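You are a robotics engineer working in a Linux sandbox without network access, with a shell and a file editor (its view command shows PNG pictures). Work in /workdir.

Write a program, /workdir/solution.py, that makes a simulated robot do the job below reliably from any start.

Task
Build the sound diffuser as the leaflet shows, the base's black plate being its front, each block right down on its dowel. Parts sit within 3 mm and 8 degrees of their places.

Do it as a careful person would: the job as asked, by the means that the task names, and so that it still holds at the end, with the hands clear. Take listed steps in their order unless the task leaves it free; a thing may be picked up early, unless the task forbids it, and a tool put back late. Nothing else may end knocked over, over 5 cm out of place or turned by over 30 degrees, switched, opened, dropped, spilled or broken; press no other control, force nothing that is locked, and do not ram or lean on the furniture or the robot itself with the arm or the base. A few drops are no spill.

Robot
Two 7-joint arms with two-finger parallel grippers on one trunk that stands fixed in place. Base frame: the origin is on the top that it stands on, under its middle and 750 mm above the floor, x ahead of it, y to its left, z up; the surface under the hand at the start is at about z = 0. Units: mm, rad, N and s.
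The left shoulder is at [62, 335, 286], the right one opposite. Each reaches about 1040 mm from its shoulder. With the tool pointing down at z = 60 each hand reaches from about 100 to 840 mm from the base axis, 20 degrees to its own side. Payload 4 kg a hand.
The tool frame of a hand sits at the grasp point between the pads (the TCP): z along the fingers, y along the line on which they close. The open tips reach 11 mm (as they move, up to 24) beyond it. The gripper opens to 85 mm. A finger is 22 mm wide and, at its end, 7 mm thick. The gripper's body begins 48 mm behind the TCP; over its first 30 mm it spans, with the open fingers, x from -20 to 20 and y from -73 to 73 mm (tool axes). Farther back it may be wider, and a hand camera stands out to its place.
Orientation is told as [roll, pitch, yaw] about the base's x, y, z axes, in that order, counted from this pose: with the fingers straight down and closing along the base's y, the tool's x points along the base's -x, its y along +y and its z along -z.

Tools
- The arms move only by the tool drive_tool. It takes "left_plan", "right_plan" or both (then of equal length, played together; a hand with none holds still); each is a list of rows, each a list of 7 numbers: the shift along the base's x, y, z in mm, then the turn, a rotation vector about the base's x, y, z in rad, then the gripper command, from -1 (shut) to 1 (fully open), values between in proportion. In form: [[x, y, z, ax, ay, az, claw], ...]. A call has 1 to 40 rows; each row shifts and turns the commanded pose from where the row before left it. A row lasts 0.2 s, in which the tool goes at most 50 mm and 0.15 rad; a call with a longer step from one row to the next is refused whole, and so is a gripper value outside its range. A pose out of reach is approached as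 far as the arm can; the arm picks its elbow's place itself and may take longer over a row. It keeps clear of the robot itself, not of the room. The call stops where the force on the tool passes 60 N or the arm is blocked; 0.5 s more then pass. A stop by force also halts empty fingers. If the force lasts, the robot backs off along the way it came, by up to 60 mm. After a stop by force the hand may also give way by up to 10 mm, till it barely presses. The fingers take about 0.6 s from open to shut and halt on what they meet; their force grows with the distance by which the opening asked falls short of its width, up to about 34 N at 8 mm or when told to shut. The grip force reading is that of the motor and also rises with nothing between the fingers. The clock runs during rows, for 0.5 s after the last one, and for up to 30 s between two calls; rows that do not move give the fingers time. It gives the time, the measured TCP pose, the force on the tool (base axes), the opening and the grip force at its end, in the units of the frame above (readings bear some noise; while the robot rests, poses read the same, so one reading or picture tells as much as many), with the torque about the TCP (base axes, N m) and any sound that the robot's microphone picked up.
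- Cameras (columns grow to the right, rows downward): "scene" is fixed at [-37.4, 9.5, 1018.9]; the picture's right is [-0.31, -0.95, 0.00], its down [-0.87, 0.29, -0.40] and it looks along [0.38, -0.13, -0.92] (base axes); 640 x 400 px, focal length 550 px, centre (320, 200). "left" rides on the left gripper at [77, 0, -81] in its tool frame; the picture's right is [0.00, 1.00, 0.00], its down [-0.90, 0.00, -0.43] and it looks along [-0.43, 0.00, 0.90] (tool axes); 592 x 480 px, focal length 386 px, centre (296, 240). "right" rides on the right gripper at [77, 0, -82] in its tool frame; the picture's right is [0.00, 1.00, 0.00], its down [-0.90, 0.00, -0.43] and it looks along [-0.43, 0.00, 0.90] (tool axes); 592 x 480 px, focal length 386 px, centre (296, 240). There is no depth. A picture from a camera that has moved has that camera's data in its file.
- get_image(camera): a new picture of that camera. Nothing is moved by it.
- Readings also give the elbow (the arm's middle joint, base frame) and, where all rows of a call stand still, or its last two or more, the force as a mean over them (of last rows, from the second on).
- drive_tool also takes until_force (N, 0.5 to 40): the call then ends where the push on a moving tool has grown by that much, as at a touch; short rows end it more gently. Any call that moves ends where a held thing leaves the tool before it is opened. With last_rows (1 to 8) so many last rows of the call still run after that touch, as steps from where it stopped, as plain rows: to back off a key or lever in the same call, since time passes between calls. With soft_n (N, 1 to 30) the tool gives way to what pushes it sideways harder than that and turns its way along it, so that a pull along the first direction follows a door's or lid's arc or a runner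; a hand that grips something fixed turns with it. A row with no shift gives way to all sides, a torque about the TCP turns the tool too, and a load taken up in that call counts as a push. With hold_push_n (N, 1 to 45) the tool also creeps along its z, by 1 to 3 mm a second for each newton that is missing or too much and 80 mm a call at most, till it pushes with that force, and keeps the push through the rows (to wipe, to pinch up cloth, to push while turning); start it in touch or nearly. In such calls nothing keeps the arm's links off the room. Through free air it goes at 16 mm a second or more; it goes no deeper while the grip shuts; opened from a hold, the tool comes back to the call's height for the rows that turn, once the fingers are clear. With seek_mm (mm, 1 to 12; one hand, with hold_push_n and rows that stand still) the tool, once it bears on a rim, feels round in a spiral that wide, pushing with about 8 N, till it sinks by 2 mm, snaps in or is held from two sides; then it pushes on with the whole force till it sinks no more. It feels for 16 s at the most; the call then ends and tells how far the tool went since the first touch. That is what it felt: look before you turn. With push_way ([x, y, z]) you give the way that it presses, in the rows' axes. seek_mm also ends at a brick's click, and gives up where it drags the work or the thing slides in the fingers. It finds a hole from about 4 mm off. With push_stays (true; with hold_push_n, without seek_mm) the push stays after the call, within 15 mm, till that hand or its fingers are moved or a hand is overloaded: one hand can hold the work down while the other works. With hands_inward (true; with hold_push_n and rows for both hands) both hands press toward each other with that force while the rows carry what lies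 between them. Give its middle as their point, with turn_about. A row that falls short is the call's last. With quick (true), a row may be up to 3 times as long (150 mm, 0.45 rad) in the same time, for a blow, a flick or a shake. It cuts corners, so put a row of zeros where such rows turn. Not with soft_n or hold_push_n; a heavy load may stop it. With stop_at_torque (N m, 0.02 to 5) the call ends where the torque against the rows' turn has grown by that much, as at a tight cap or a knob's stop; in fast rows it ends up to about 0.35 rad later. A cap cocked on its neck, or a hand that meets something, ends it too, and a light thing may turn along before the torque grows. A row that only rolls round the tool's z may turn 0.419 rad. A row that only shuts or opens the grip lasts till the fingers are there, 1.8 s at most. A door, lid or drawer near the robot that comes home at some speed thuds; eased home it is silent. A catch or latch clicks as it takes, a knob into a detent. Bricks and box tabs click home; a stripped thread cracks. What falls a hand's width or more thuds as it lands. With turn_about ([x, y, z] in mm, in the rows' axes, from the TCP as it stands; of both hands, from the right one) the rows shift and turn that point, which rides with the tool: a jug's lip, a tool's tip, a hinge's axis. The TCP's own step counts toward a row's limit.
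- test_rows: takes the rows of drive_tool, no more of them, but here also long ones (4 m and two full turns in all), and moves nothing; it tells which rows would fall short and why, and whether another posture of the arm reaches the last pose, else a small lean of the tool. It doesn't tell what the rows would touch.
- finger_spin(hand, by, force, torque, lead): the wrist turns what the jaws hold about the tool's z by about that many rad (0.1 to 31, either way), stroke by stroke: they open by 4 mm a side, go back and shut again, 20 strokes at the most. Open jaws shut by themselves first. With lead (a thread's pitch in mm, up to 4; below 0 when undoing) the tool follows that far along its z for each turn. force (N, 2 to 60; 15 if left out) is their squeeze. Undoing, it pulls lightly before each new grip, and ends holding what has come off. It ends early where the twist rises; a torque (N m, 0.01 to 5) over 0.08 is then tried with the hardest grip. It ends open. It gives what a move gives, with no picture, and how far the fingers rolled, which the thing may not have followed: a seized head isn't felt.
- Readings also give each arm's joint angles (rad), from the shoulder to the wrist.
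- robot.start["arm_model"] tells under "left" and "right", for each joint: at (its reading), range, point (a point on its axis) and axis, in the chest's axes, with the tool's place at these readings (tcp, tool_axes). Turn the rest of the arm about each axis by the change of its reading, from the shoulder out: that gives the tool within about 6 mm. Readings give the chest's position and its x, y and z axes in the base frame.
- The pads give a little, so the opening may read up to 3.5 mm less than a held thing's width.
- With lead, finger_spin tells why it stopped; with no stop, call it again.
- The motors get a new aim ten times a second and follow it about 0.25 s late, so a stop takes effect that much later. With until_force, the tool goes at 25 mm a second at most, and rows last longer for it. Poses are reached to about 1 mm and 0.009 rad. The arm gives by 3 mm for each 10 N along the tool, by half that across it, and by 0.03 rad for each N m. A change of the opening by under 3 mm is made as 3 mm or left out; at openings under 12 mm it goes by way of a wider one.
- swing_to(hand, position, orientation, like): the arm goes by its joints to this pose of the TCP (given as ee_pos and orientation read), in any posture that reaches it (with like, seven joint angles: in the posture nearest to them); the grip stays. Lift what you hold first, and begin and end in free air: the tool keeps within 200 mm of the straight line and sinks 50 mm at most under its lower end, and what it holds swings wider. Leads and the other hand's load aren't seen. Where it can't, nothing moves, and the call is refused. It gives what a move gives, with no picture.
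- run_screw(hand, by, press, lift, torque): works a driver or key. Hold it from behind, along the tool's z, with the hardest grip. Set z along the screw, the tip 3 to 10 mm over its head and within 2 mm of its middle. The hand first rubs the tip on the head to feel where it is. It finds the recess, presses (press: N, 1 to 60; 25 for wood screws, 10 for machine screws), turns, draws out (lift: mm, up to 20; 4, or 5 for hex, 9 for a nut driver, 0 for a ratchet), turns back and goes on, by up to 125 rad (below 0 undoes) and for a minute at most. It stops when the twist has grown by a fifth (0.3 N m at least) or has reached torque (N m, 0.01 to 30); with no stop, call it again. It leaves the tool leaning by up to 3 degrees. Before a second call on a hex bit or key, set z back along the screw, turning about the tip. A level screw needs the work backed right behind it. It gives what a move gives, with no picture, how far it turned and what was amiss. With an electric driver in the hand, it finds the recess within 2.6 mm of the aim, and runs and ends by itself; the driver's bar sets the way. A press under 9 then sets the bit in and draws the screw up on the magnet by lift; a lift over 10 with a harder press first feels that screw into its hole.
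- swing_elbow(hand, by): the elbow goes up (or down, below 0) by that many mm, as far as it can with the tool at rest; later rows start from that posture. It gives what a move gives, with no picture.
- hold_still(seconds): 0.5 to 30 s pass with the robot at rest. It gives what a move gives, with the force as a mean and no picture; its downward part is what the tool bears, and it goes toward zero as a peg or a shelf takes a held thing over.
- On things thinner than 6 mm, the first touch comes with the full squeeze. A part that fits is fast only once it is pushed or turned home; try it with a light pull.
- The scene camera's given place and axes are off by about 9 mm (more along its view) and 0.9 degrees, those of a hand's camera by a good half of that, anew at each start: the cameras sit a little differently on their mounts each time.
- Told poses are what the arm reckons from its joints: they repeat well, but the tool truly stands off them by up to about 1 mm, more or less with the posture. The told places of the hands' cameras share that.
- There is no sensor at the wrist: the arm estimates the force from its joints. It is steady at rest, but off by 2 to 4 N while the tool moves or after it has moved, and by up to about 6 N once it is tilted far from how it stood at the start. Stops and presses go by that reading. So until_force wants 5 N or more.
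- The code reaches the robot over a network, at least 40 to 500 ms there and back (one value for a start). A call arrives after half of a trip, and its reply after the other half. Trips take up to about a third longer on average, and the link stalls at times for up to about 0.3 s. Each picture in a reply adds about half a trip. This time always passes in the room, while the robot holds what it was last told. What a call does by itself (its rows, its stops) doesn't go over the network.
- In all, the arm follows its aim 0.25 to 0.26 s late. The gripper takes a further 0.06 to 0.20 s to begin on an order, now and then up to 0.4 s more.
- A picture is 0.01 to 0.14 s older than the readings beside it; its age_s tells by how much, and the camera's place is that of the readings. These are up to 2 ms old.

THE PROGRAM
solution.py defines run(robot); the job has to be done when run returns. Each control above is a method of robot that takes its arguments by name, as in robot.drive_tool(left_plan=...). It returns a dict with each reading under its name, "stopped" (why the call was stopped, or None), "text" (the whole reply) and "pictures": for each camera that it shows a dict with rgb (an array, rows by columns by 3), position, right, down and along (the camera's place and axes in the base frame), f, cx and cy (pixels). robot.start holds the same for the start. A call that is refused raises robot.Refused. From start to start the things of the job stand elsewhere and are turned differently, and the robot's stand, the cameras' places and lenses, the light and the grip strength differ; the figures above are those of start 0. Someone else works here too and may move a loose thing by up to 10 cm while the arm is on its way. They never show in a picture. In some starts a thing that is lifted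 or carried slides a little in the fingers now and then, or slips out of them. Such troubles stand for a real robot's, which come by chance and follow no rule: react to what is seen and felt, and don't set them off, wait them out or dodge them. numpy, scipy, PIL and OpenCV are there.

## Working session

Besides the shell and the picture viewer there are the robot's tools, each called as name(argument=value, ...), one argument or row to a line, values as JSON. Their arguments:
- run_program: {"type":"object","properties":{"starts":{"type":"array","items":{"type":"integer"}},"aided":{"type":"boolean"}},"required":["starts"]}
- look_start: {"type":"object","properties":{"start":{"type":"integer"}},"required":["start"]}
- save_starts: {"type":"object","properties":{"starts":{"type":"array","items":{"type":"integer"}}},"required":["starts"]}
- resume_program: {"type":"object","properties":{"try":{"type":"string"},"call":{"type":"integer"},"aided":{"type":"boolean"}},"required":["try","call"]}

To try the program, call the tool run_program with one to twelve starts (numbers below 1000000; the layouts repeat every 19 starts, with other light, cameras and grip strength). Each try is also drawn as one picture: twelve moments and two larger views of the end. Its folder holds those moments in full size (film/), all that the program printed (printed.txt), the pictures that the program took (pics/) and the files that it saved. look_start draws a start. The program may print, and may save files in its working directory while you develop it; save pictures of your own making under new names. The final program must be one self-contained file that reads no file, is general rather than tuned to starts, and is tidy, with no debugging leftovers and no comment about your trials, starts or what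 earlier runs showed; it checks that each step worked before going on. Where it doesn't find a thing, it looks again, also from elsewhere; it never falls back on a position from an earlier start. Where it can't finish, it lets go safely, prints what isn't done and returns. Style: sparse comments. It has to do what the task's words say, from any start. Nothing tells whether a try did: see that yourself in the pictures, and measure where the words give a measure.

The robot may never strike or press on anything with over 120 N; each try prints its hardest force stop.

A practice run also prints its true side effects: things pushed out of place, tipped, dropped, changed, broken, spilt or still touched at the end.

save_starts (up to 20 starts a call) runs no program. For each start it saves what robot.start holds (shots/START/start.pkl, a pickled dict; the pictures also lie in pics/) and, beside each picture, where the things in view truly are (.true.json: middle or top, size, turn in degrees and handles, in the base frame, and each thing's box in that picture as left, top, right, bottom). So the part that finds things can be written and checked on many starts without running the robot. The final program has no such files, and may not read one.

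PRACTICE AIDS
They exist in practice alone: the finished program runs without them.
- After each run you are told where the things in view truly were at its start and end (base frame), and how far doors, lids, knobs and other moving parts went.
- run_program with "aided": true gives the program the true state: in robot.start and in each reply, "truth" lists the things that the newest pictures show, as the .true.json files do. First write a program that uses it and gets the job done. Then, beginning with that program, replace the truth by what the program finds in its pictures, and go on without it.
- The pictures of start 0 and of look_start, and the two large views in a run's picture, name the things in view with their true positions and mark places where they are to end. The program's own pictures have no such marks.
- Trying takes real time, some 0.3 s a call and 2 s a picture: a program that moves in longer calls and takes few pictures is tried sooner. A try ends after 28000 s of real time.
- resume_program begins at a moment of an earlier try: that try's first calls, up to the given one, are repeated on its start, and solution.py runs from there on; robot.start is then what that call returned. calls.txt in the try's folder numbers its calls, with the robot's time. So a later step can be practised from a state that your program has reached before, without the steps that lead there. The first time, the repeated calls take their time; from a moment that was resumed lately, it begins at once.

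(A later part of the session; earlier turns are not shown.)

```bash
cd /workdir && ls . dev runs && cat dev/p1_vision.py
```

```text
.:
dev
pics
runs
shots
solution.py
start0

dev:
ba0.py
col.py
geo.py
geo2.py
l_a.png
l_b.png
lib0.py
lib1.py
m_a.png
m_b.png
m_c.png
m_d.png
mont.py
p1_vision.py
t1.py
tri.py
v.png
vis0.py

runs:
002_start1
003_start0
004_start0
005_start1
006_start0
006_start1
006_start10
006_start11
006_start2
006_start3
006_start4
006_start5
006_start6
006_start7
006_start8
006_start9
"""Builds the sound diffuser: reads the leaflet, then sets each block down on its dowel."""
import itertools

import cv2
import numpy as np
from scipy.spatial.transform import Rotation

DEG = np.pi / 180
UP = np.array([0.0, 0.0, 1.0])
TOOL_DOWN = np.diag([-1.0, 1.0, -1.0])

# The parts, in mm. The base's x runs from its front to its back.
HEIGHTS = {"white": 32.0, "yellow": 56.0, "red": 80.0, "blue": 104.0}
SIDE, PITCH, ROWS, COLUMNS = 38.0, 40.0, 3, 4
BASE_HALF = np.array([74.0, 94.0, 17.0])
FLOOR_Z, RIM_Z, DOWEL_Z, TRAY_Z = 28.0, 34.0, 42.0, 4.0
CELLS = list(itertools.product(range(ROWS), range(COLUMNS)))

RNG = np.random.default_rng(0)


class Trouble(Exception):
    pass


# ---------------------------------------------------------------- geometry

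def turn(vector):
    return Rotation.from_rotvec(vector).as_matrix()


def turn_of(matrix):
    return Rotation.from_matrix(matrix).as_rotvec()


def about_z(angle):
    return turn([0, 0, angle])


def norm(v):
    return np.linalg.norm(v, axis=-1)


def unit(v):
    return v / np.maximum(norm(v), 1e-9)[..., None]


def wrap(angle, period=2 * np.pi):
    return (angle + period / 2) % period - period / 2


def ray_hits(origin, target, half):
    """Whether lines from origin to target cross a box; both are in the box's own axes."""
    way = target - origin
    way = np.where(np.abs(way) < 1e-9, 1e-9, way)
    a, b = (-half - origin) / way, (half - origin) / way
    enter, leave = np.minimum(a, b).max(-1), np.maximum(a, b).min(-1)
    return (enter < leave) & (enter < 1) & (leave > 0)


def skin(half, step):
    """Points all over a box's surface."""
    axes = [np.linspace(-h, h, int(np.ceil(2 * h / step)) + 1) for h in half]
    grid = np.stack(np.meshgrid(*axes), -1).reshape(-1, 3)
    return grid[(np.abs(grid) > np.asarray(half) - 1e-6).any(1)]


class Body:
    """A box with its middle p, axes R and half sizes."""

    def __init__(self, p, R, half, colour=None):
        self.p, self.R, self.half = np.array(p, float), np.array(R, float), np.array(half, float)
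        self.colour = colour

    def at(self, p, R):
        return Body(p, R, self.half, self.colour)

    def world(self, points):
        return self.p + np.asarray(points) @ self.R.T

    def local(self, points):
        return (points - self.p) @ self.R

    def corners(self):
        return self.world(skin(self.half, 1e6))

    def distance(self, points):
        beyond = np.abs(self.local(points)) - self.half
        return norm(np.maximum(beyond, 0)) + np.minimum(beyond.max(-1), 0)

    @property
    def top(self):
        return self.p[2] + np.abs(self.R[2]) @ self.half

    @property
    def yaw(self):
        return np.arctan2(self.R[1, 0], self.R[0, 0])

    @property
    def lean(self):
        return np.arccos(min(1.0, abs(self.R[2, 2])))


def block_half(colour):
    return np.array([SIDE, SIDE, HEIGHTS[colour]]) / 2


def seat(base, cell, colour):
    """The block as it sits on its dowel. Row 0 is the back one, column 0 the left one."""
    x, y = (1 - cell[0]) * PITCH, (1.5 - cell[1]) * PITCH
    z = FLOOR_Z + HEIGHTS[colour] / 2 - BASE_HALF[2]
    return Body(base.world([x, y, z]), base.R, block_half(colour), colour)


def tip_reach(width):
    """How far the finger tips stand beyond the TCP at this opening."""
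    return np.sqrt(57.0 ** 2 - (width / 2 - 5.9) ** 2) - 32.7


def finger_parts(width):
    """Boxes (low corner, high corner) round both fingers, in the tool's axes."""
    tip, w = tip_reach(width), width / 2
    one = [((-11, w, tip - 38), (11, w + 8, tip)),
           ((-13, w + 6, tip - 50), (13, w + 15, tip - 19)),
           ((-20, w - 6, tip - 58), (20, w + 24, tip - 43)),
           ((-20, 0, -100), (20, max(63, w + 31), tip - 57))]
    return [(np.multiply(lo, (1, s, 1)), np.multiply(hi, (1, s, 1))) for lo, hi in one for s in (-1, 1)]


def bodies_of(parts, p, R):
    return [Body(p + R @ (np.add(lo, hi) / 2), R, np.abs(np.subtract(hi, lo)) / 2) for lo, hi in parts]


# ---------------------------------------------------------------- pictures

class Lens:
    """What is known of one hand camera: how it sits off its told place, and how the table looks to it."""

    def __init__(self):
        self.mount = np.zeros(6)
        self.table = None


def rise(value, low, high):
    return np.clip((value - low) / (high - low), 0, 1)


class View:
    def __init__(self, picture, lens, tool, width):
        rgb = picture["rgb"].astype(np.float32)
        self.sharp = np.sqrt(cv2.GaussianBlur(rgb, (0, 0), 0.7) + 12) * 22
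        self.size = np.array(rgb.shape[1::-1])
        self.f, self.centre = picture["f"], np.array([picture["cx"], picture["cy"]]) - 0.5
        self.told_p = np.array(picture["position"], float)
        axes = np.array([picture["right"], picture["down"], picture["along"]]).T
        self.told_R = Rotation.from_matrix(axes).as_matrix()
        self.lens, self.tool = lens, tool
        self.fingers = bodies_of(finger_parts(width), *tool)
        self.free = ~self.cover(self.fingers, 2.0)
        self.sort_colours(np.log(cv2.GaussianBlur(rgb, (0, 0), 1.2) + 4))

    def sort_colours(self, log):
        """Rates each pixel for each colour, against the table's colour so that the cast drops out."""
        tone = np.dstack([log[..., 0] - log[..., 1], log[..., 2] - log[..., 1], log[..., 1]])
        some = tone[::4, ::4][self.free[::4, ::4]]
        table = np.median(some, 0) if self.lens.table is None else self.lens.table
        for _ in range(3):
            near = norm(some[:, :2] - table[:2]) < 0.06
            if near.mean() > 0.04:
                table = np.median(some[near], 0)
        if self.lens.table is None:
            self.lens.table = table
        self.tone = (tone - table).astype(np.float32)
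        r, b, light = self.tone.transpose(2, 0, 1)
        red = rise(r + 0.45 * b, 0.3, 0.42) * rise(r, 0.36, 0.48)
        warm = rise(r, 0.07, 0.13) * (1 - red)
        yellow = rise(-b - 0.15 * np.maximum(0.3 - light, 0), 0.26, 0.38)
        pale = rise(b - 0.3 * r, -0.11, -0.05)
        grey = rise(b - r, -0.06, 0.0) * rise(-light, -0.35, -0.1)
        self.shade = {
            "red": red,
            "blue": rise(b - r, 0.2, 0.32) * rise(b, 0.18, 0.28),
            "yellow": warm * yellow * rise(r, 0.18, 0.26),
            "wood": warm * (1 - yellow) * (1 - pale) * rise(light, -0.9, -0.6),
            "white": warm * pale * (1 - grey) * rise(light, -0.8, -0.5) * rise(-r, -0.36, -0.28),
        }

    @property
    def p(self):
        return self.told_p + self.told_R @ self.lens.mount[:3]

    @property
    def R(self):
        return self.told_R @ turn(self.lens.mount[3:])

    def project(self, points):
        q = (points - self.p) @ self.R
        return self.centre + self.f * q[..., :2] / np.maximum(q[..., 2:], 1.0)

    def on_level(self, pixels, z):
        ray = np.c_[(pixels - self.centre) / self.f, np.ones(len(pixels))] @ self.R.T
        return self.p + ray * ((z - self.p[2]) / np.minimum(ray[:, 2], -0.05))[:, None]

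    def cover(self, bodies, grow=0.0):
        mask = np.zeros(self.size[::-1], np.uint8)
        for body in bodies:
            outline = np.clip(self.project(body.world(skin(body.half + grow, 1e6))), -5000, 5000)
            cv2.fillConvexPoly(mask, cv2.convexHull(np.round(outline).astype(np.int32)), 1)
        return mask > 0

    def sees(self, points, others=(), grow=1.0):
        pixels = self.project(points)
        seen = ((pixels > 3) & (pixels < self.size - 4)).all(-1)
        for body in [*self.fingers, *others]:
            seen &= ~ray_hits(body.local(self.p), body.local(points), body.half + grow)
        return seen


def sample(image, pixels):
    rows = pixels.astype(np.float32).reshape(len(pixels), -1, 2)
    return cv2.remap(image, rows, None, cv2.INTER_LINEAR).reshape(pixels.shape[:-1] + image.shape[2:])


# ---------------------------------------------------------------- rough poses from colours

def colour_maps(view, colour, others):
    """Evidence from -1 to 1 that a pixel lies within, and outside, a thing of this colour."""
    mine = view.shade[colour]
    blocks = sum(view.shade[c] for c in HEIGHTS if c not in (colour, "white"))
    blocks = blocks + view.shade["white"] * view.cover([o for o in others if o.colour == "white"], 2)
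    known = view.free & ~view.cover([o for o in others if o.colour == colour], 1.5)
    within = np.minimum(2 * mine - 1 + blocks, 1) * known
    outside = (1 - 2 * mine) * known
    return [cv2.GaussianBlur(m.astype(np.float32), (0, 0), 1.5) for m in (within, outside)]


def colour_search(views, body, p, R, spread, others, axes=np.eye(3), rounds=5):
    """Improves a crowd of poses until the box's outline matches the colour; spread is along axes."""
    maps = [colour_maps(view, body.colour, others) for view in views]
    step = body.half.min() * 1.3 if body.colour != "wood" else 35
    inner = skin(body.half - 2.5, step)
    outer = skin(body.half + 2.5, step * 0.8)
    outer = outer[(np.abs(outer) > body.half + 2.4).sum(1) > 1]
    for k in range(rounds + 1):
        score = np.zeros(len(p))
        Rt = R.transpose(0, 2, 1)
        inner_points, outer_points = p[:, None] + inner @ Rt, p[:, None] + outer @ Rt
        for view, (within, outside) in zip(views, maps):
            ring = ~ray_hits((view.p - p)[:, None] @ R, outer, body.half + 1)
            clear = (sample(outside, view.project(outer_points)) * ring).sum(1) / np.maximum(ring.sum(1), 1)
            filled = sample(within, view.project(inner_points)).mean(1)
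            score += np.where(filled > 0, filled * (1 + clear) / 2, filled)
        best = np.argsort(-score)[:12]
        if k == rounds:
            return body.at(p[best[0]], R[best[0]]), score[best[0]]
        parents = np.repeat(best, 25)
        nudge = RNG.normal(size=(len(parents), 6)) * spread * 0.6 ** k
        nudge[::25] = 0
        p, R = p[parents] + nudge[:, :3] @ axes.T, turn(nudge[:, 3:] @ axes.T) @ R[parents]


def search_near(views, body, spread, others, axes=np.eye(3)):
    nudge = RNG.normal(size=(900, 6)) * spread * RNG.uniform(0.1, 1.3, (900, 1))
    p, R = body.p + nudge[:, :3] @ axes.T, turn(nudge[:, 3:] @ axes.T) @ body.R
    return colour_search(views, body, p, R, spread * 0.3, others, axes)[0]


# ---------------------------------------------------------------- exact poses from edges

def edge_points(start, end, face_a, face_b, depth_a, depth_b):
    """Rows of: point, direction, the normals of both faces that meet there, and their depths."""
    start, end = np.array(start, float), np.array(end, float)
    count = max(1, int(norm(end - start) / 4.5) - 1)
    return [np.r_[start + (end - start) * (i + 1) / (count + 1), unit(end - start), face_a, face_b, depth_a, depth_b]
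            for i in range(count)]


def block_edges(half):
    rows, eye = [], np.eye(3)
    for along, a, b in ((0, 1, 2), (1, 2, 0), (2, 0, 1)):
        for sa, sb in itertools.product((-1, 1), repeat=2):
            middle = (eye[a] * sa + eye[b] * sb) * (half - 0.15)
            rows += edge_points(middle - eye[along] * half, middle + eye[along] * half,
                                eye[a] * sa, eye[b] * sb, 2 * half[b], 2 * half[a])
    return np.array(rows)


def base_edges():
    x, y, z = BASE_HALF
    ix, iy, plate = x - 11.7, y - 11.7, 45.0
    rows = edge_points((x, -y, z), (x, y, z), UP, (1, 0, 0), 12, 34)
    rows += edge_points((ix, -iy, z), (ix, iy, z), UP, (-1, 0, 0), 12, 6)
    rows += edge_points((-x - 1.6, -plate, z + 1), (-x - 1.6, plate, z + 1), UP, (-1, 0, 0), 12, 30)
    rows += edge_points((-x + 10.8, -plate, z + 1), (-x + 10.8, plate, z + 1), UP, (1, 0, 0), 12, 1)
    for s in (-1, 1):
        rows += edge_points((-x, s * y, z), (x, s * y, z), UP, (0, s, 0), 12, 34)
        rows += edge_points((-ix, s * iy, z), (ix, s * iy, z), UP, (0, -s, 0), 12, 6)
        rows += edge_points((-x, s * plate, z), (-x, s * y, z), UP, (-1, 0, 0), 12, 34)
        rows += edge_points((-ix, s * plate, z), (-ix, s * iy, z), UP, (1, 0, 0), 12, 6)
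    return np.array(rows)


EDGES = {"wood": base_edges(), **{colour: block_edges(block_half(colour)) for colour in HEIGHTS}}


class Marks:
    """Where one view shows a body's edges, looked for within reach (mm) of where they are expected."""

    def __init__(self, view, body, others, reach):
        edges = EDGES[body.colour]
        eye = body.local(view.p) - edges[:, :3]
        scale = view.f / norm(eye)
        widths = np.stack([(unit(eye) * edges[:, 6 + 3 * i:9 + 3 * i]).sum(1) * edges[:, 12 + i] for i in (0, 1)]) * scale
        keep = (widths.max(0) > 1) & view.sees(body.world(edges[:, :3]), others, 1.5)
        self.view, self.points = view, edges[keep, :3]
        self.weight = np.where(((widths > 0.3) & (widths < 4)).any(0), 0.25, 1.0)[keep]
        self.pixels, self.normal, self.strength = np.zeros((0, 2)), np.zeros((0, 2)), np.zeros(0)
        if keep.any():
            self.look(body, edges[keep, 3:6], np.maximum(reach * scale[keep], 1.5))

    def look(self, body, direction, reach):
        pixels = self.view.project(body.world(self.points))
        along = unit(self.view.project(body.world(self.points + direction)) - pixels)
        self.normal = along[:, ::-1] * [1, -1]
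        steps = np.arange(-np.ceil(reach.max()) - 2, np.ceil(reach.max()) + 2.1, 0.5)
        grid = (pixels[:, None, None] + steps[:, None, None] * self.normal[:, None, None]
                + np.linspace(-3, 3, 5)[:, None] * along[:, None, None])
        profile = sample(self.view.sharp, np.clip(grid, 0, self.view.size - 1)).mean(2)
        slope, steps = norm(profile[:, 3:] - profile[:, :-3]) / 1.5, (steps[3:] + steps[:-3]) / 2
        before, here, after = slope[:, :-2], slope[:, 1:-1], slope[:, 2:]
        off = steps[1:-1] / reach[:, None]
        merit = np.sqrt(here) * np.exp(-0.6 * off ** 2) * ((here >= before) & (here > after) & (np.abs(off) < 1.2))
        pick = np.arange(len(pixels)), merit.argmax(1)
        shift = 0.25 * (before - after)[pick] / np.minimum((before - 2 * here + after)[pick], -1e-6)
        self.pixels = pixels + (steps[1:-1][pick[1]] + np.clip(shift, -0.25, 0.25))[:, None] * self.normal
        self.strength = here[pick] * (merit[pick] > 0)

    def misses(self, body):
        return ((self.pixels - self.view.project(body.world(self.points))) * self.normal).sum(1)


def solve(marks, body, start, spread, axes, tolerance, lens=None):
    """Robust least squares for the body's pose, held near start by spread; with a lens, for its mount too."""
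    mount_spread = np.array([4, 4, 7, 0.008, 0.008, 0.008]) if lens else np.full(6, 1e-9)
    spread = np.r_[np.maximum(spread, 1e-9), mount_spread]
    for _ in range(5):
        rows, misses, weights = [], [], []
        for m in marks:
            view, points = m.view, body.world(m.points)
            q = (points - view.p) @ view.R
            slope = np.c_[m.normal, -(m.normal * q[:, :2]).sum(1) / q[:, 2]] * view.f / q[:, 2:]
            pull = slope @ view.R.T
            rows.append(np.c_[pull @ axes, np.cross(points - body.p, pull) @ axes, -slope, np.cross(slope, q)])
            misses.append(m.misses(body))
            weights.append(m.weight * rise(m.strength, 1.0, 6.0) / (1 + (misses[-1] / tolerance) ** 2) ** 2)
        rows, misses, weights = np.vstack(rows) * spread, np.concatenate(misses), np.concatenate(weights)
        gone = np.r_[(body.p - start.p) @ axes, turn_of(body.R @ start.R.T) @ axes, lens.mount if lens else np.zeros(6)]
        weighted = rows.T * weights
        step = np.linalg.solve(weighted @ rows + np.eye(12), weighted @ misses - gone / spread) * spread
        body = body.at(body.p + axes @ step[:3], turn(axes @ step[3:6]) @ body.R)
        if lens:
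            lens.mount += step[6:]
    return body


def edge_fit(views, body, spread, others, axes=np.eye(3), reach=3.0):
    """The body's pose fitted to its edges, and the share of them that the pictures bear out."""
    start = body
    for k, tolerance in enumerate((6.0, 3.0, 1.8, 1.2)):
        marks = [Marks(view, body, others, reach * 0.6 ** k) for view in views]
        body = solve(marks, body, start, spread, axes, tolerance)
    met = np.concatenate([(np.abs(m.misses(body)) < 1.2) & (m.strength > 2.0) for m in marks])
    weight = np.concatenate([m.weight for m in marks])
    return body, (met * weight).sum() / max(weight.sum(), 12), marks


def colour_share(views, body, others):
    """The share of the body's visible surface that shows its colour."""
    points = skin(body.half, 6.0)
    points = points[(np.abs(points) > body.half - 1).sum(1) == 1]
    normals = np.sign(points) * (np.abs(points) > body.half - 1)
    found = [np.zeros(0)]
    for view in views:
        seen = ((unit(body.local(view.p) - points) * normals).sum(1) > 0.2) & view.sees(body.world(points), others)
        if seen.any():
            found.append(sample(view.shade[body.colour], view.project(body.world(points[seen]))[None])[0])
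    found = np.concatenate(found)
    return found.sum() / max(len(found), 8)


def spread_of(shift=0.0, height=0.0, lean=0.0, yaw=0.0):
    return np.array([shift, shift, height, lean * DEG, lean * DEG, yaw * DEG])


# ---------------------------------------------------------------- finding things

def patches(view, colour, others, least):
    """Pixels of each patch of this colour that no known thing explains; least is an area in mm2."""
    mask = (view.shade[colour] > 0.5) & view.free & ~view.cover([o for o in others if o.colour == colour], 3)
    mask = cv2.morphologyEx(mask.astype(np.uint8), cv2.MORPH_OPEN, np.ones((5, 5), np.uint8))
    count, labels, stats, middles = cv2.connectedComponentsWithStats(mask)
    for i in 1 + np.argsort(norm(middles[1:] - view.centre)):
        middle = view.on_level(middles[i:i + 1], 40)[0]
        area = stats[i, cv2.CC_STAT_AREA] * (((middle - view.p) @ view.R[:, 2]) / view.f) ** 2
        if area > least and 40 < middle[0] < 720 and abs(middle[1]) < 640:
            yield np.argwhere(labels == i)[:, ::-1], area


def find_base(view, others=()):
    """The base as one view shows it, with the marks of its edges."""
    for pixels, _ in sorted(patches(view, "wood", [], 1200), key=lambda patch: -patch[1])[:3]:
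        p = view.on_level(pixels[RNG.integers(len(pixels), size=1500)], RIM_Z)
        p += (p.mean(0) - p) * RNG.uniform(0, 1, (len(p), 1)) + RNG.normal(size=p.shape) * [15, 15, 0]
        p[:, 2] = BASE_HALF[2]
        R = turn(RNG.uniform(0, np.pi, (len(p), 1)) * UP)
        shape = Body(p[0], R[0], BASE_HALF, "wood")
        rough, _ = colour_search([view], shape, p, R, spread_of(10, 5, 0, 8), others, rounds=6)
        plates = [rough.world([[s * 69, y, BASE_HALF[2]] for y in range(-36, 37, 8)]) for s in (-1, 1)]
        dark = [(sample(view.tone, view.project(q)[None])[0, :, 2] < -0.4) & view.sees(q) for q in plates]
        if max(dark[0].mean(), dark[1].mean()) < 0.4:
            continue
        if dark[1].mean() > dark[0].mean():
            rough.R = about_z(np.pi) @ rough.R
        base, support, marks = edge_fit([view], rough, spread_of(5, 6, 0.7, 3), others, reach=5)
        if support > 0.65 and len(marks[0].points) > 60:
            return base, marks[0]
    return None


def find_standing(views, colour, others, wanted):
    """Up to so many upright blocks of this colour, apart from the known things."""
    found, shape = [], Body(np.zeros(3), np.eye(3), block_half(colour), colour)
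    for view in views:
        tried = []
        while len(found) < wanted:
            known = [*others, *found]
            fresh = [pixels for pixels, area in patches(view, colour, known, 750)
                     if area < 30000 and not any(np.array_equal(pixels[0], t) for t in tried)]
            if not fresh:
                break
            p = view.on_level(fresh[0][RNG.integers(len(fresh[0]), size=500)], TRAY_Z + shape.half[2])
            R = turn(RNG.uniform(0, np.pi / 2, (len(p), 1)) * UP)
            near = [v for v in views if v.sees(p[:40]).mean() > 0.5] or [view]
            block, score = colour_search(near, shape, p, R, spread_of(4, 1, 0, 12), known)
            support = 0
            if score > 0.3:
                block, support, _ = edge_fit(near, block, spread_of(3, 2, 0.3, 6), known)
            if support > 0.6 and colour_share(near, block, known) > 0.6 and abs(block.top - 2 * block.half[2] - 2) < 7:
                found.append(block)
            else:
                tried.append(fresh[0][0])
    return found


def read_leaflet(view):
    """The colour of each cell in the leaflet's picture from above, or None."""
    r, b, _ = view.tone.transpose(2, 0, 1)
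    ink = ((r > 0.14) & (r - b > 0.42) | (view.shade["blue"] > 0.5)) & view.free
    ink = cv2.morphologyEx(ink.astype(np.uint8), cv2.MORPH_CLOSE, np.ones((3, 3), np.uint8))
    x, y = BASE_HALF[:2]
    frame = np.float32([[x, y], [x, -y], [-x, -y], [-x, y]])
    patch = np.stack(np.meshgrid(*[np.linspace(-11, 11, 6)] * 2), -1).reshape(-1, 2)
    for contour in cv2.findContours(ink, cv2.RETR_EXTERNAL, cv2.CHAIN_APPROX_NONE)[0]:
        hull = cv2.convexHull(contour)
        if cv2.contourArea(hull) < 3000 or len(hull) < 5:
            continue
        quad = cv2.approxPolyN(hull, 4).reshape(4, 2).astype(np.float32)
        if cv2.contourArea(hull) < 0.94 * cv2.contourArea(quad):
            continue
        if cv2.contourArea(quad, oriented=True) < 0:
            quad = quad[::-1]
        for k in range(4):
            warp = cv2.getPerspectiveTransform(frame, np.roll(quad, k, 0))

            def tones(points):
                return sample(view.tone, cv2.perspectiveTransform(np.float32(points)[None], warp))[0]

            plate = [np.median(tones([[s * 69, v] for v in range(-35, 36, 7)])[:, 2]) for s in (-1, 1)]
            if plate[0] > plate[1] - 0.6:
                continue
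            cells = {cell: tones(patch + [(1 - cell[0]) * PITCH, (1.5 - cell[1]) * PITCH]) for cell in CELLS}
            if max(np.std(t, 0).max() for t in cells.values()) > 0.12:
                continue
            plan = {cell: printed_colour(*np.median(t, 0)[:2]) for cell, t in cells.items()}
            if all(list(plan.values()).count(colour) == len(CELLS) // len(HEIGHTS) for colour in HEIGHTS):
                return plan
    return None


def printed_colour(r, b):
    if b - r > 0.22:
        return "blue"
    if r + 0.45 * b > 0.45:
        return "red"
    return "yellow" if b < -0.4 else "white"
```

```bash
cd /workdir && cat dev/lib1.py dev/t1.py dev/mont.py solution.py
```

```text
import pickle, time
import numpy as np
from scipy.spatial.transform import Rotation as Rot
R0=np.diag([-1.,1.,-1.])
SH={'left':np.array([60,330,286.]),'right':np.array([60,-330,286.])}
D=np.pi/180
def Rz(a): return Rot.from_euler('z',a).as_matrix()
def Ry(a): return Rot.from_euler('y',a).as_matrix()
def wrap(a): return (a+np.pi)%(2*np.pi)-np.pi
class Bot:
    def __init__(s,robot):
        s.r=robot; s.last=robot.start; s.grip={'left':1,'right':1}; s.log=[]
    def pose(s,h):
        return np.array(s.last[h+'_ee_pos']), Rot.from_euler('xyz',s.last[h+'_orientation']).as_matrix()@R0
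    def yaw(s,h):
        p,R=s.pose(h); y=np.arctan2(-R[0,1],R[1,1])
        w=p-310*R[:,2]-SH[h]; az=np.arctan2(w[1],w[0]); q=s.last[h+'_joint angles'][6]
        g=np.pi+az+(q if h=='right' else -q)
        return g+wrap(y-g)
    def rows(s,h,p,yaw,tilt=0,step=45,grip=None):
        p0,Ra=s.pose(h); y0=s.yaw(h)
        d=np.array(p)-p0
        E0=Rz(-y0)@Ra; E1=Ry(tilt)@R0; w=Rot.from_matrix(E1@E0.T).as_rotvec()
        n=int(max(1,np.ceil(np.linalg.norm(d)/step),np.ceil((abs(yaw-y0)+np.linalg.norm(w))/0.145)))
        if grip is not None: s.grip[h]=grip
        out=[];Rp=Ra
        for i in range(1,n+1):
            Rn=Rz(y0+(yaw-y0)*i/n)@Rot.from_rotvec(w*i/n).as_matrix()@E0
            out.append([*map(float,d/n),*map(float,Rot.from_matrix(Rn@Rp.T).as_rotvec()),float(s.grip[h])]); Rp=Rn
        return out
    def show(s,h,t=''):
        l=s.last
        print(h,t,'->',l[h+'_ee_pos'],l[h+'_orientation'],l['stopped'],'t',l['t'],'F',l[h+'_ft_force'],'w',l[h+'_gripper_width'],l[h+'_gripper_force'],'q',l[h+'_joint angles'],'el',l[h+'_elbow'])
    def go(s,h,p,yaw,tilt=0,step=45,grip=None,**k):
        rows=s.rows(h,p,yaw*D,tilt*D,step,grip)
        for i in range(0,len(rows),40): s.last=s.r.drive_tool(**{h+'_plan':rows[i:i+40]},**k)
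        s.show(h,f'go {np.round(p,1)} {yaw:.1f}')
        return s.last
    def rel(s,h,d,n=1,**k):
        s.last=s.r.drive_tool(**{h+'_plan':[[*map(float,np.array(d)/n),0,0,0,s.grip[h]]]*n},**k)
        s.show(h,f'rel {d}')
        return s.last
    def claw(s,h,g):
        s.grip[h]=g; s.rel(h,(0,0,0))
    def pic(s,c,tag=''):
        r=s.r.get_image(camera=c)
        s.log.append((c,tag,r,s.last)); 
        return r
    def save(s,name):
        pickle.dump(s.log,open(name,'wb'))
import sys,pickle,time; sys.path.insert(0,'dev')
from p1_vision import *
from mont import mont
def tool_of(reply, hand):
    return np.array(reply[hand + '_ee_pos']), Rotation.from_euler('xyz', reply[hand + '_orientation']).as_matrix() @ TOOL_DOWN
for s in range(12):
  t0=time.process_time()
  L=pickle.load(open(f'runs/006_start{s}/log.pkl','rb'))
  th={(t['name'],tuple(t['centre'])):t for l in L for t in l[2]['truth']}.values()
  T0=[t for t in th if t['name']=='diffuser base'][0]
  lens={'left':Lens(),'right':Lens()}
  L=L[1:]+L[:1]
  V=[(l[0],l[1],View(l[2]['pictures'][l[0]],lens[l[0]],tool_of(l[3],l[0]),85)) for l in L]
  plan=read_leaflet(V[-1][2])
  print(s,plan and ''.join(plan[c][0] for c in CELLS),[int(read_leaflet(v) is not None) for h,t,v in V])
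  for h in lens:
    F=[find_base(v) for hh,t,v in V if hh==h and t!='leaf']
    ok=[int(f is not None) for f in F]; F=[f for f in F if f]
    b=F[-1][0]; b=b.at([*b.p[:2],17],about_z(b.yaw)); st=b
    for tol in (50,15,5,2): b=solve([f[1] for f in F],b,st,spread_of(20,0.3,0.03,10),np.eye(3),tol,lens[h])
    print('  ',h,ok,np.round(b.world([-.8,0,0])[:2]-T0['centre'][:2],1),np.round(b.yaw/DEG-90-T0['yaw'],1),np.round(lens[h].mount[:3],1),np.round(lens[h].mount[3:]/DEG,2),[round(float(np.median(np.abs(f[1].misses(b)))),2) for f in F])
  known=[b]; S=[v for h,t,v in V if t=='survey']
  for c in list(HEIGHTS)[::-1]: known+=find_standing(S,c,known,3)
  E=[]
  for k in known[1:]:
    t=min([t for t in th if t['name']==k.colour+' block'],key=lambda t:norm(k.p-t['centre']))
    E.append([*(k.p-t['centre']),wrap(k.yaw/DEG-t['yaw'],90)])
  print('  blocks',len(E),np.round(np.abs(E).max(0),1),np.round(np.mean(E,0),1),'time',round(time.process_time()-t0,1))
import sys,pickle,numpy as np
from PIL import Image, ImageDraw
def mont(ims,cols,name='dev/v.png',scale=1,labels=None):
    ims=[Image.fromarray(i) if isinstance(i,np.ndarray) else i for i in ims]
    w,h=int(ims[0].width*scale),int(ims[0].height*scale)
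    im=Image.new('RGB',(w*cols,h*((len(ims)+cols-1)//cols)))
    for i,p in enumerate(ims):
        p=p.resize((w,h),Image.BICUBIC)
        if labels: ImageDraw.Draw(p).text((3,3),str(labels[i]),fill=(255,0,255))
        im.paste(p,((i%cols)*w,(i//cols)*h))
    im.save(name)
import pickle, time
import numpy as np
from scipy.spatial.transform import Rotation as Rot
R0=np.diag([-1.,1.,-1.])
SH={'left':np.array([60,330,286.]),'right':np.array([60,-330,286.])}
D=np.pi/180
def Rz(a): return Rot.from_euler('z',a).as_matrix()
def Ry(a): return Rot.from_euler('y',a).as_matrix()
def wrap(a): return (a+np.pi)%(2*np.pi)-np.pi
class Bot:
    def __init__(s,robot):
        s.r=robot; s.last=robot.start; s.grip={'left':1,'right':1}; s.log=[]
    def pose(s,h):
        return np.array(s.last[h+'_ee_pos']), Rot.from_euler('xyz',s.last[h+'_orientation']).as_matrix()@R0
    def yaw(s,h):
        p,R=s.pose(h); y=np.arctan2(-R[0,1],R[1,1])
        w=p-310*R[:,2]-SH[h]; az=np.arctan2(w[1],w[0]); q=s.last[h+'_joint angles'][6]
        g=np.pi+az+(q if h=='right' else -q)
        return g+wrap(y-g)
    def rows(s,h,p,yaw,tilt=0,step=45,grip=None):
        p0,Ra=s.pose(h); y0=s.yaw(h)
        d=np.array(p)-p0
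        E0=Rz(-y0)@Ra; E1=Ry(tilt)@R0; w=Rot.from_matrix(E1@E0.T).as_rotvec()
        n=int(max(1,np.ceil(np.linalg.norm(d)/step),np.ceil((abs(yaw-y0)+np.linalg.norm(w))/0.145)))
        if grip is not None: s.grip[h]=grip
        out=[];Rp=Ra
        for i in range(1,n+1):
            Rn=Rz(y0+(yaw-y0)*i/n)@Rot.from_rotvec(w*i/n).as_matrix()@E0
            out.append([*map(float,d/n),*map(float,Rot.from_matrix(Rn@Rp.T).as_rotvec()),float(s.grip[h])]); Rp=Rn
        return out
    def show(s,h,t=''):
        l=s.last
        print(h,t,'->',l[h+'_ee_pos'],l[h+'_orientation'],l['stopped'],'t',l['t'],'F',l[h+'_ft_force'],'w',l[h+'_gripper_width'],l[h+'_gripper_force'],'q',l[h+'_joint angles'],'el',l[h+'_elbow'])
    def go(s,h,p,yaw,tilt=0,step=45,grip=None,**k):
        rows=s.rows(h,p,yaw*D,tilt*D,step,grip)
        for i in range(0,len(rows),40): s.last=s.r.drive_tool(**{h+'_plan':rows[i:i+40]},**k)
        s.show(h,f'go {np.round(p,1)} {yaw:.1f}')
        return s.last
    def rel(s,h,d,n=1,**k):
        s.last=s.r.drive_tool(**{h+'_plan':[[*map(float,np.array(d)/n),0,0,0,s.grip[h]]]*n},**k)
        s.show(h,f'rel {d}')
        return s.last
    def claw(s,h,g):
        s.grip[h]=g; s.rel(h,(0,0,0))
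    def pic(s,c,tag=''):
        r=s.r.get_image(camera=c)
        s.log.append((c,tag,r,s.last)); 
        return r
    def save(s,name):
        pickle.dump(s.log,open(name,'wb'))
def run(robot):
    b=Bot(robot)
    b.go('right',(400,-490,330),200)
    b.go('left',(410,-150,310),0); b.pic('left','leaf')
    for y in (-110,60,240):
        b.go('left',(290,y,300),90,20); b.pic('left','survey')
    B=[t for t in robot.start['truth'] if t['name']=='diffuser base'][0]['centre']
    c=np.array([B[0],B[1],0.])
    for yaw,z,t in ((90,170,0),(180,170,0),(0,170,0)):
        b.go('left',c+[0,0,z],yaw,t); b.pic('left','base')
    b.go('left',(290,100,300),90)
    b.go('left',(380,480,320),160)
    for y in (-370,-200):
        b.go('right',(290,y,300),270,20); b.pic('right','survey')
    for yaw,z,t in ((270,170,0),(180,170,0)):
        b.go('right',c+[0,0,z],yaw,t); b.pic('right','base')
    b.save('log.pkl')
```

View /workdir/start0/pics/000_scene.png

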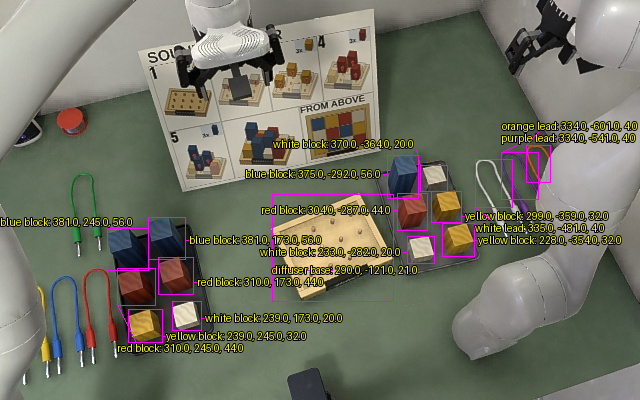

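```bash
cd /workdir && df -h . | tail -1 && nproc && python3 - <<'E'
import pickle,numpy as np
s=pickle.load(open('shots/0/start.pkl','rb'))
print([k for k in s])
for h in ('left',):
    m=s['arm_model'][h]
    print(type(m), m if not isinstance(m,dict) else {k:v for k,v in m.items()})
for i in range(19):
    s=pickle.load(open(f'shots/{i}/start.pkl','rb'))
    print(i,s['left_ee_pos'],s['left_joint angles'][6],s['right_ee_pos'],s['right_joint angles'][6],s['chest position'])
L=pickle.load(open('runs/006_start0/log.pkl','rb'))
print(L[1][2].keys()); print(L[1][2]['truth'][:2]); print({k:v for k,v in L[1][3].items() if k!='truth'})
E
grep -h -i "fall short\|test_rows" -r runs/00[2345]*/printed.txt | head -8 | cut -c1-600
```

```text
/dev/vda        252G  1.7G   80G   3% /
2
['stopped', 'text', 't', 'left_ee_pos', 'left_orientation', 'left_ft_force', 'left_ft_torque', 'left_gripper_width', 'left_gripper_force', 'left_joint angles', 'left_elbow', 'right_ee_pos', 'right_orientation', 'right_ft_force', 'right_ft_torque', 'right_gripper_width', 'right_gripper_force', 'right_joint angles', 'right_elbow', 'chest position', 'chest axes', 'pictures', 'arm_model']
<class 'dict'> {'at': [0.37751, 0.63897, -0.77144, 0.94352, 0.43284, 1.69908, 2.15775], 'range': [[-3.05433, 3.05433], [-2.19911, 2.19911], [-3.05433, 3.05433], [0.03491, 2.53073], [-3.05433, 3.05433], [-2.04204, 2.04204], [-3.05433, 3.05433]], 'point': [[60.0, 330.0, -128.3], [62.0, 335.0, 0.0], [181.0, 294.7, 168.9], [292.6, 245.5, 340.4], [402.3, 70.5, 369.1], [460.5, -17.0, 382.4], [460.1, -16.7, 214.9]], 'axis': [[0.0, 0.0, -1.0], [0.3685, 0.9296, 0.0], [0.5544, -0.2198, 0.8027], [0.7844, 0.4601, -0.4158], [0.5505, -0.8254, 0.125], [0.8319, 0.5549, 0.0003], [-0.0014, 0.0026, -1.0]], 'slides': [False, False, False, False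, False, False, False], 'tcp': [459.9, -16.3, 72.9], 'tool_axes': [[-1.0, -0.0013, 0.0014], [-0.0013, 1.0, 0.0026], [-0.0014, 0.0026, -1.0]]}
0 [460.2, -16.3, 358.5] 2.157 [418.8, -525.2, 271.4] -2.442 [0.0, 0.1, 285.9]
1 [459.6, -20.3, 358.3] 2.22 [419.0, -466.9, 272.6] -2.478 [0.1, -0.2, 285.9]
2 [540.6, -57.2, 317.6] 2.484 [414.0, -565.5, 357.9] -2.416 [-0.0, 0.1, 285.7]
3 [542.1, 37.6, 329.9] 2.468 [465.8, -419.5, 334.6] -2.609 [0.0, -0.0, 285.9]
4 [539.7, -58.8, 284.0] 2.47 [424.1, -526.9, 260.5] -2.442 [0.0, -0.1, 285.7]
5 [539.9, -58.2, 289.6] 2.484 [342.9, -500.1, 280.7] -2.538 [-0.1, -0.1, 285.6]
6 [539.8, -61.3, 317.1] 2.419 [527.6, -532.1, 272.5] -2.442 [-0.1, 0.1, 285.7]
7 [538.7, -71.1, 313.1] 2.464 [479.9, -550.7, 311.9] -2.4 [-0.0, 0.0, 285.8]
8 [539.0, -68.7, 292.5] 2.368 [475.3, -499.1, 266.8] -2.457 [0.1, 0.1, 285.7]
9 [542.2, -35.2, 299.4] 2.482 [425.9, -546.3, 300.6] -2.438 [-0.2, -0.0, 285.9]
10 [373.2, -48.9, 265.9] 2.307 [327.8, -505.6, 273.4] -2.524 [0.1, 0.0, 285.8]
11 [541.3, -53.3, 313.9] 2.393 [424.7, -461.3, 256.6] -2.466 [0.3, 0.0, 285.8]
12 [453.4, -77.8, 358.2] 2.363 [461.2, -517.2, 331.8] -2.487 [0.2, -0.0, 285.7]
13 [538.9, -69.5, 315.0] 2.377 [408.7, -442.2, 344.4] -2.354 [-0.1, -0.1, 285.8]
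14 [542.6, -41.3, 291.7] 2.433 [358.5, -457.0, 254.6] -2.66 [-0.1, -0.0, 285.7]
15 [452.1, -83.9, 285.7] 2.403 [362.4, -511.6, 330.0] -2.525 [-0.2, -0.1, 285.9]
16 [375.9, -9.5, 353.2] 2.342 [396.5, -485.7, 287.5] -2.541 [0.0, 0.1, 285.7]
17 [542.6, -27.0, 300.6] 2.456 [441.5, -445.8, 354.0] -2.566 [0.1, -0.1, 285.7]
18 [536.5, -86.5, 266.0] 2.339 [457.6, -487.4, 314.9] -2.494 [0.0, 0.2, 285.8]
dict_keys(['stopped', 'text', 'taken', 'truth', 'pictures'])
[{'name': 'diffuser base', 'centre': [290.0, -121.0, 21.0], 'size': [188.0, 150.0, 42.0], 'yaw': -83.0, 'tilt': 0, 'foot_top_z': [0.0, 42.0]}, {'name': 'yellow block', 'centre': [239.0, 245.0, 32.0], 'size': [38.0, 38.0, 56.0], 'yaw': -88.0, 'tilt': 0, 'foot_top_z': [4.0, 60.0]}]
{'stopped': None, 'text': "t: 13.4\nleft_ee_pos: [289.5, -110.8, 300.3]\nleft_orientation: [-0.004, 0.347, 1.571]\nleft_ft_force: [0.9, -0.6, 0.3]\nleft_ft_torque: [0.2, 0.03, -0.16]\nleft_gripper_width: 85.2\nleft_gripper_force: 0.1\nleft_joint angles: [0.559, 0.309, -0.552, 1.623, -0.003, 0.946, 0.51]\nleft_elbow: [169.1, 269.0, 687.7]\nright_ee_pos: [398.2, -490.1, 329.2]\nright_orientation: [0.0, 0.0, -2.793]\nright_ft_force: [-1.2, 1.7, -1.2]\nright_ft_torque: [-0.21, -0.14, -0.07]\nright_gripper_width: 85.2\nright_gripper_force: 0.1\nright_joint angles: [-0.347, 0.155, 0.119, 1.618, -0.019, 1.37, 0.817]\nright_elbow: [120.0, -357.0, 701.0]\nleft joints allow a turn about the tool's z of: [3.491, -3.84]\nchest position: [0.0, 0.1, 285.9]\nchest axes: [[1.0, 0.0, 0.0], [0.0, 1.0, 0.0], [0.0, 0.0, 1.0]]", 't': 13.4, 'left_ee_pos': [289.5, -110.8, 300.3], 'left_orientation': [-0.004, 0.347, 1.571], 'left_ft_force': [0.9, -0.6, 0.3], 'left_ft_torque': [0.2, 0.03, -0.16], 'left_gripper_width': 85.2, 'left_gripper_force': 0.1, 'left_joint angles':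 [0.559, 0.309, -0.552, 1.623, -0.003, 0.946, 0.51], 'left_elbow': [169.1, 269.0, 687.7], 'right_ee_pos': [398.2, -490.1, 329.2], 'right_orientation': [0.0, 0.0, -2.793], 'right_ft_force': [-1.2, 1.7, -1.2], 'right_ft_torque': [-0.21, -0.14, -0.07], 'right_gripper_width': 85.2, 'right_gripper_force': 0.1, 'right_joint angles': [-0.347, 0.155, 0.119, 1.618, -0.019, 1.37, 0.817], 'right_elbow': [120.0, -357.0, 701.0], "left joints allow a turn about the tool's z of": [3.491, -3.84], 'chest position': [0.0, 0.1, 285.9], 'chest axes': [[1.0, 0.0, 0.0], [0.0, 1.0, 0.0], [0.0, 0.0, 1.0]], 'pictures': {}}
{'stopped': None, 'text': 'right hand would fall short: row 1, 2 (row 1: the arm would meet the other arm; short by 66.0 mm and 0.0 rad; no clear posture reaches the last pose from here; it does with the tool turned by [0.367, 0.384, 0.0] rad about the base axes)', 'right hand would fall short': 'row 1, 2 (row 1: the arm would meet the other arm; short by 66.0 mm and 0.0 rad; no clear posture reaches the last pose from here; it does with the tool turned by [0.367, 0.384, 0.0] rad about the base axes)', 'truth': [{'name': 'diffuser base', 'centre': [290.0, -121.0, 21.0], 'size': [188.0, 150.0, 
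```

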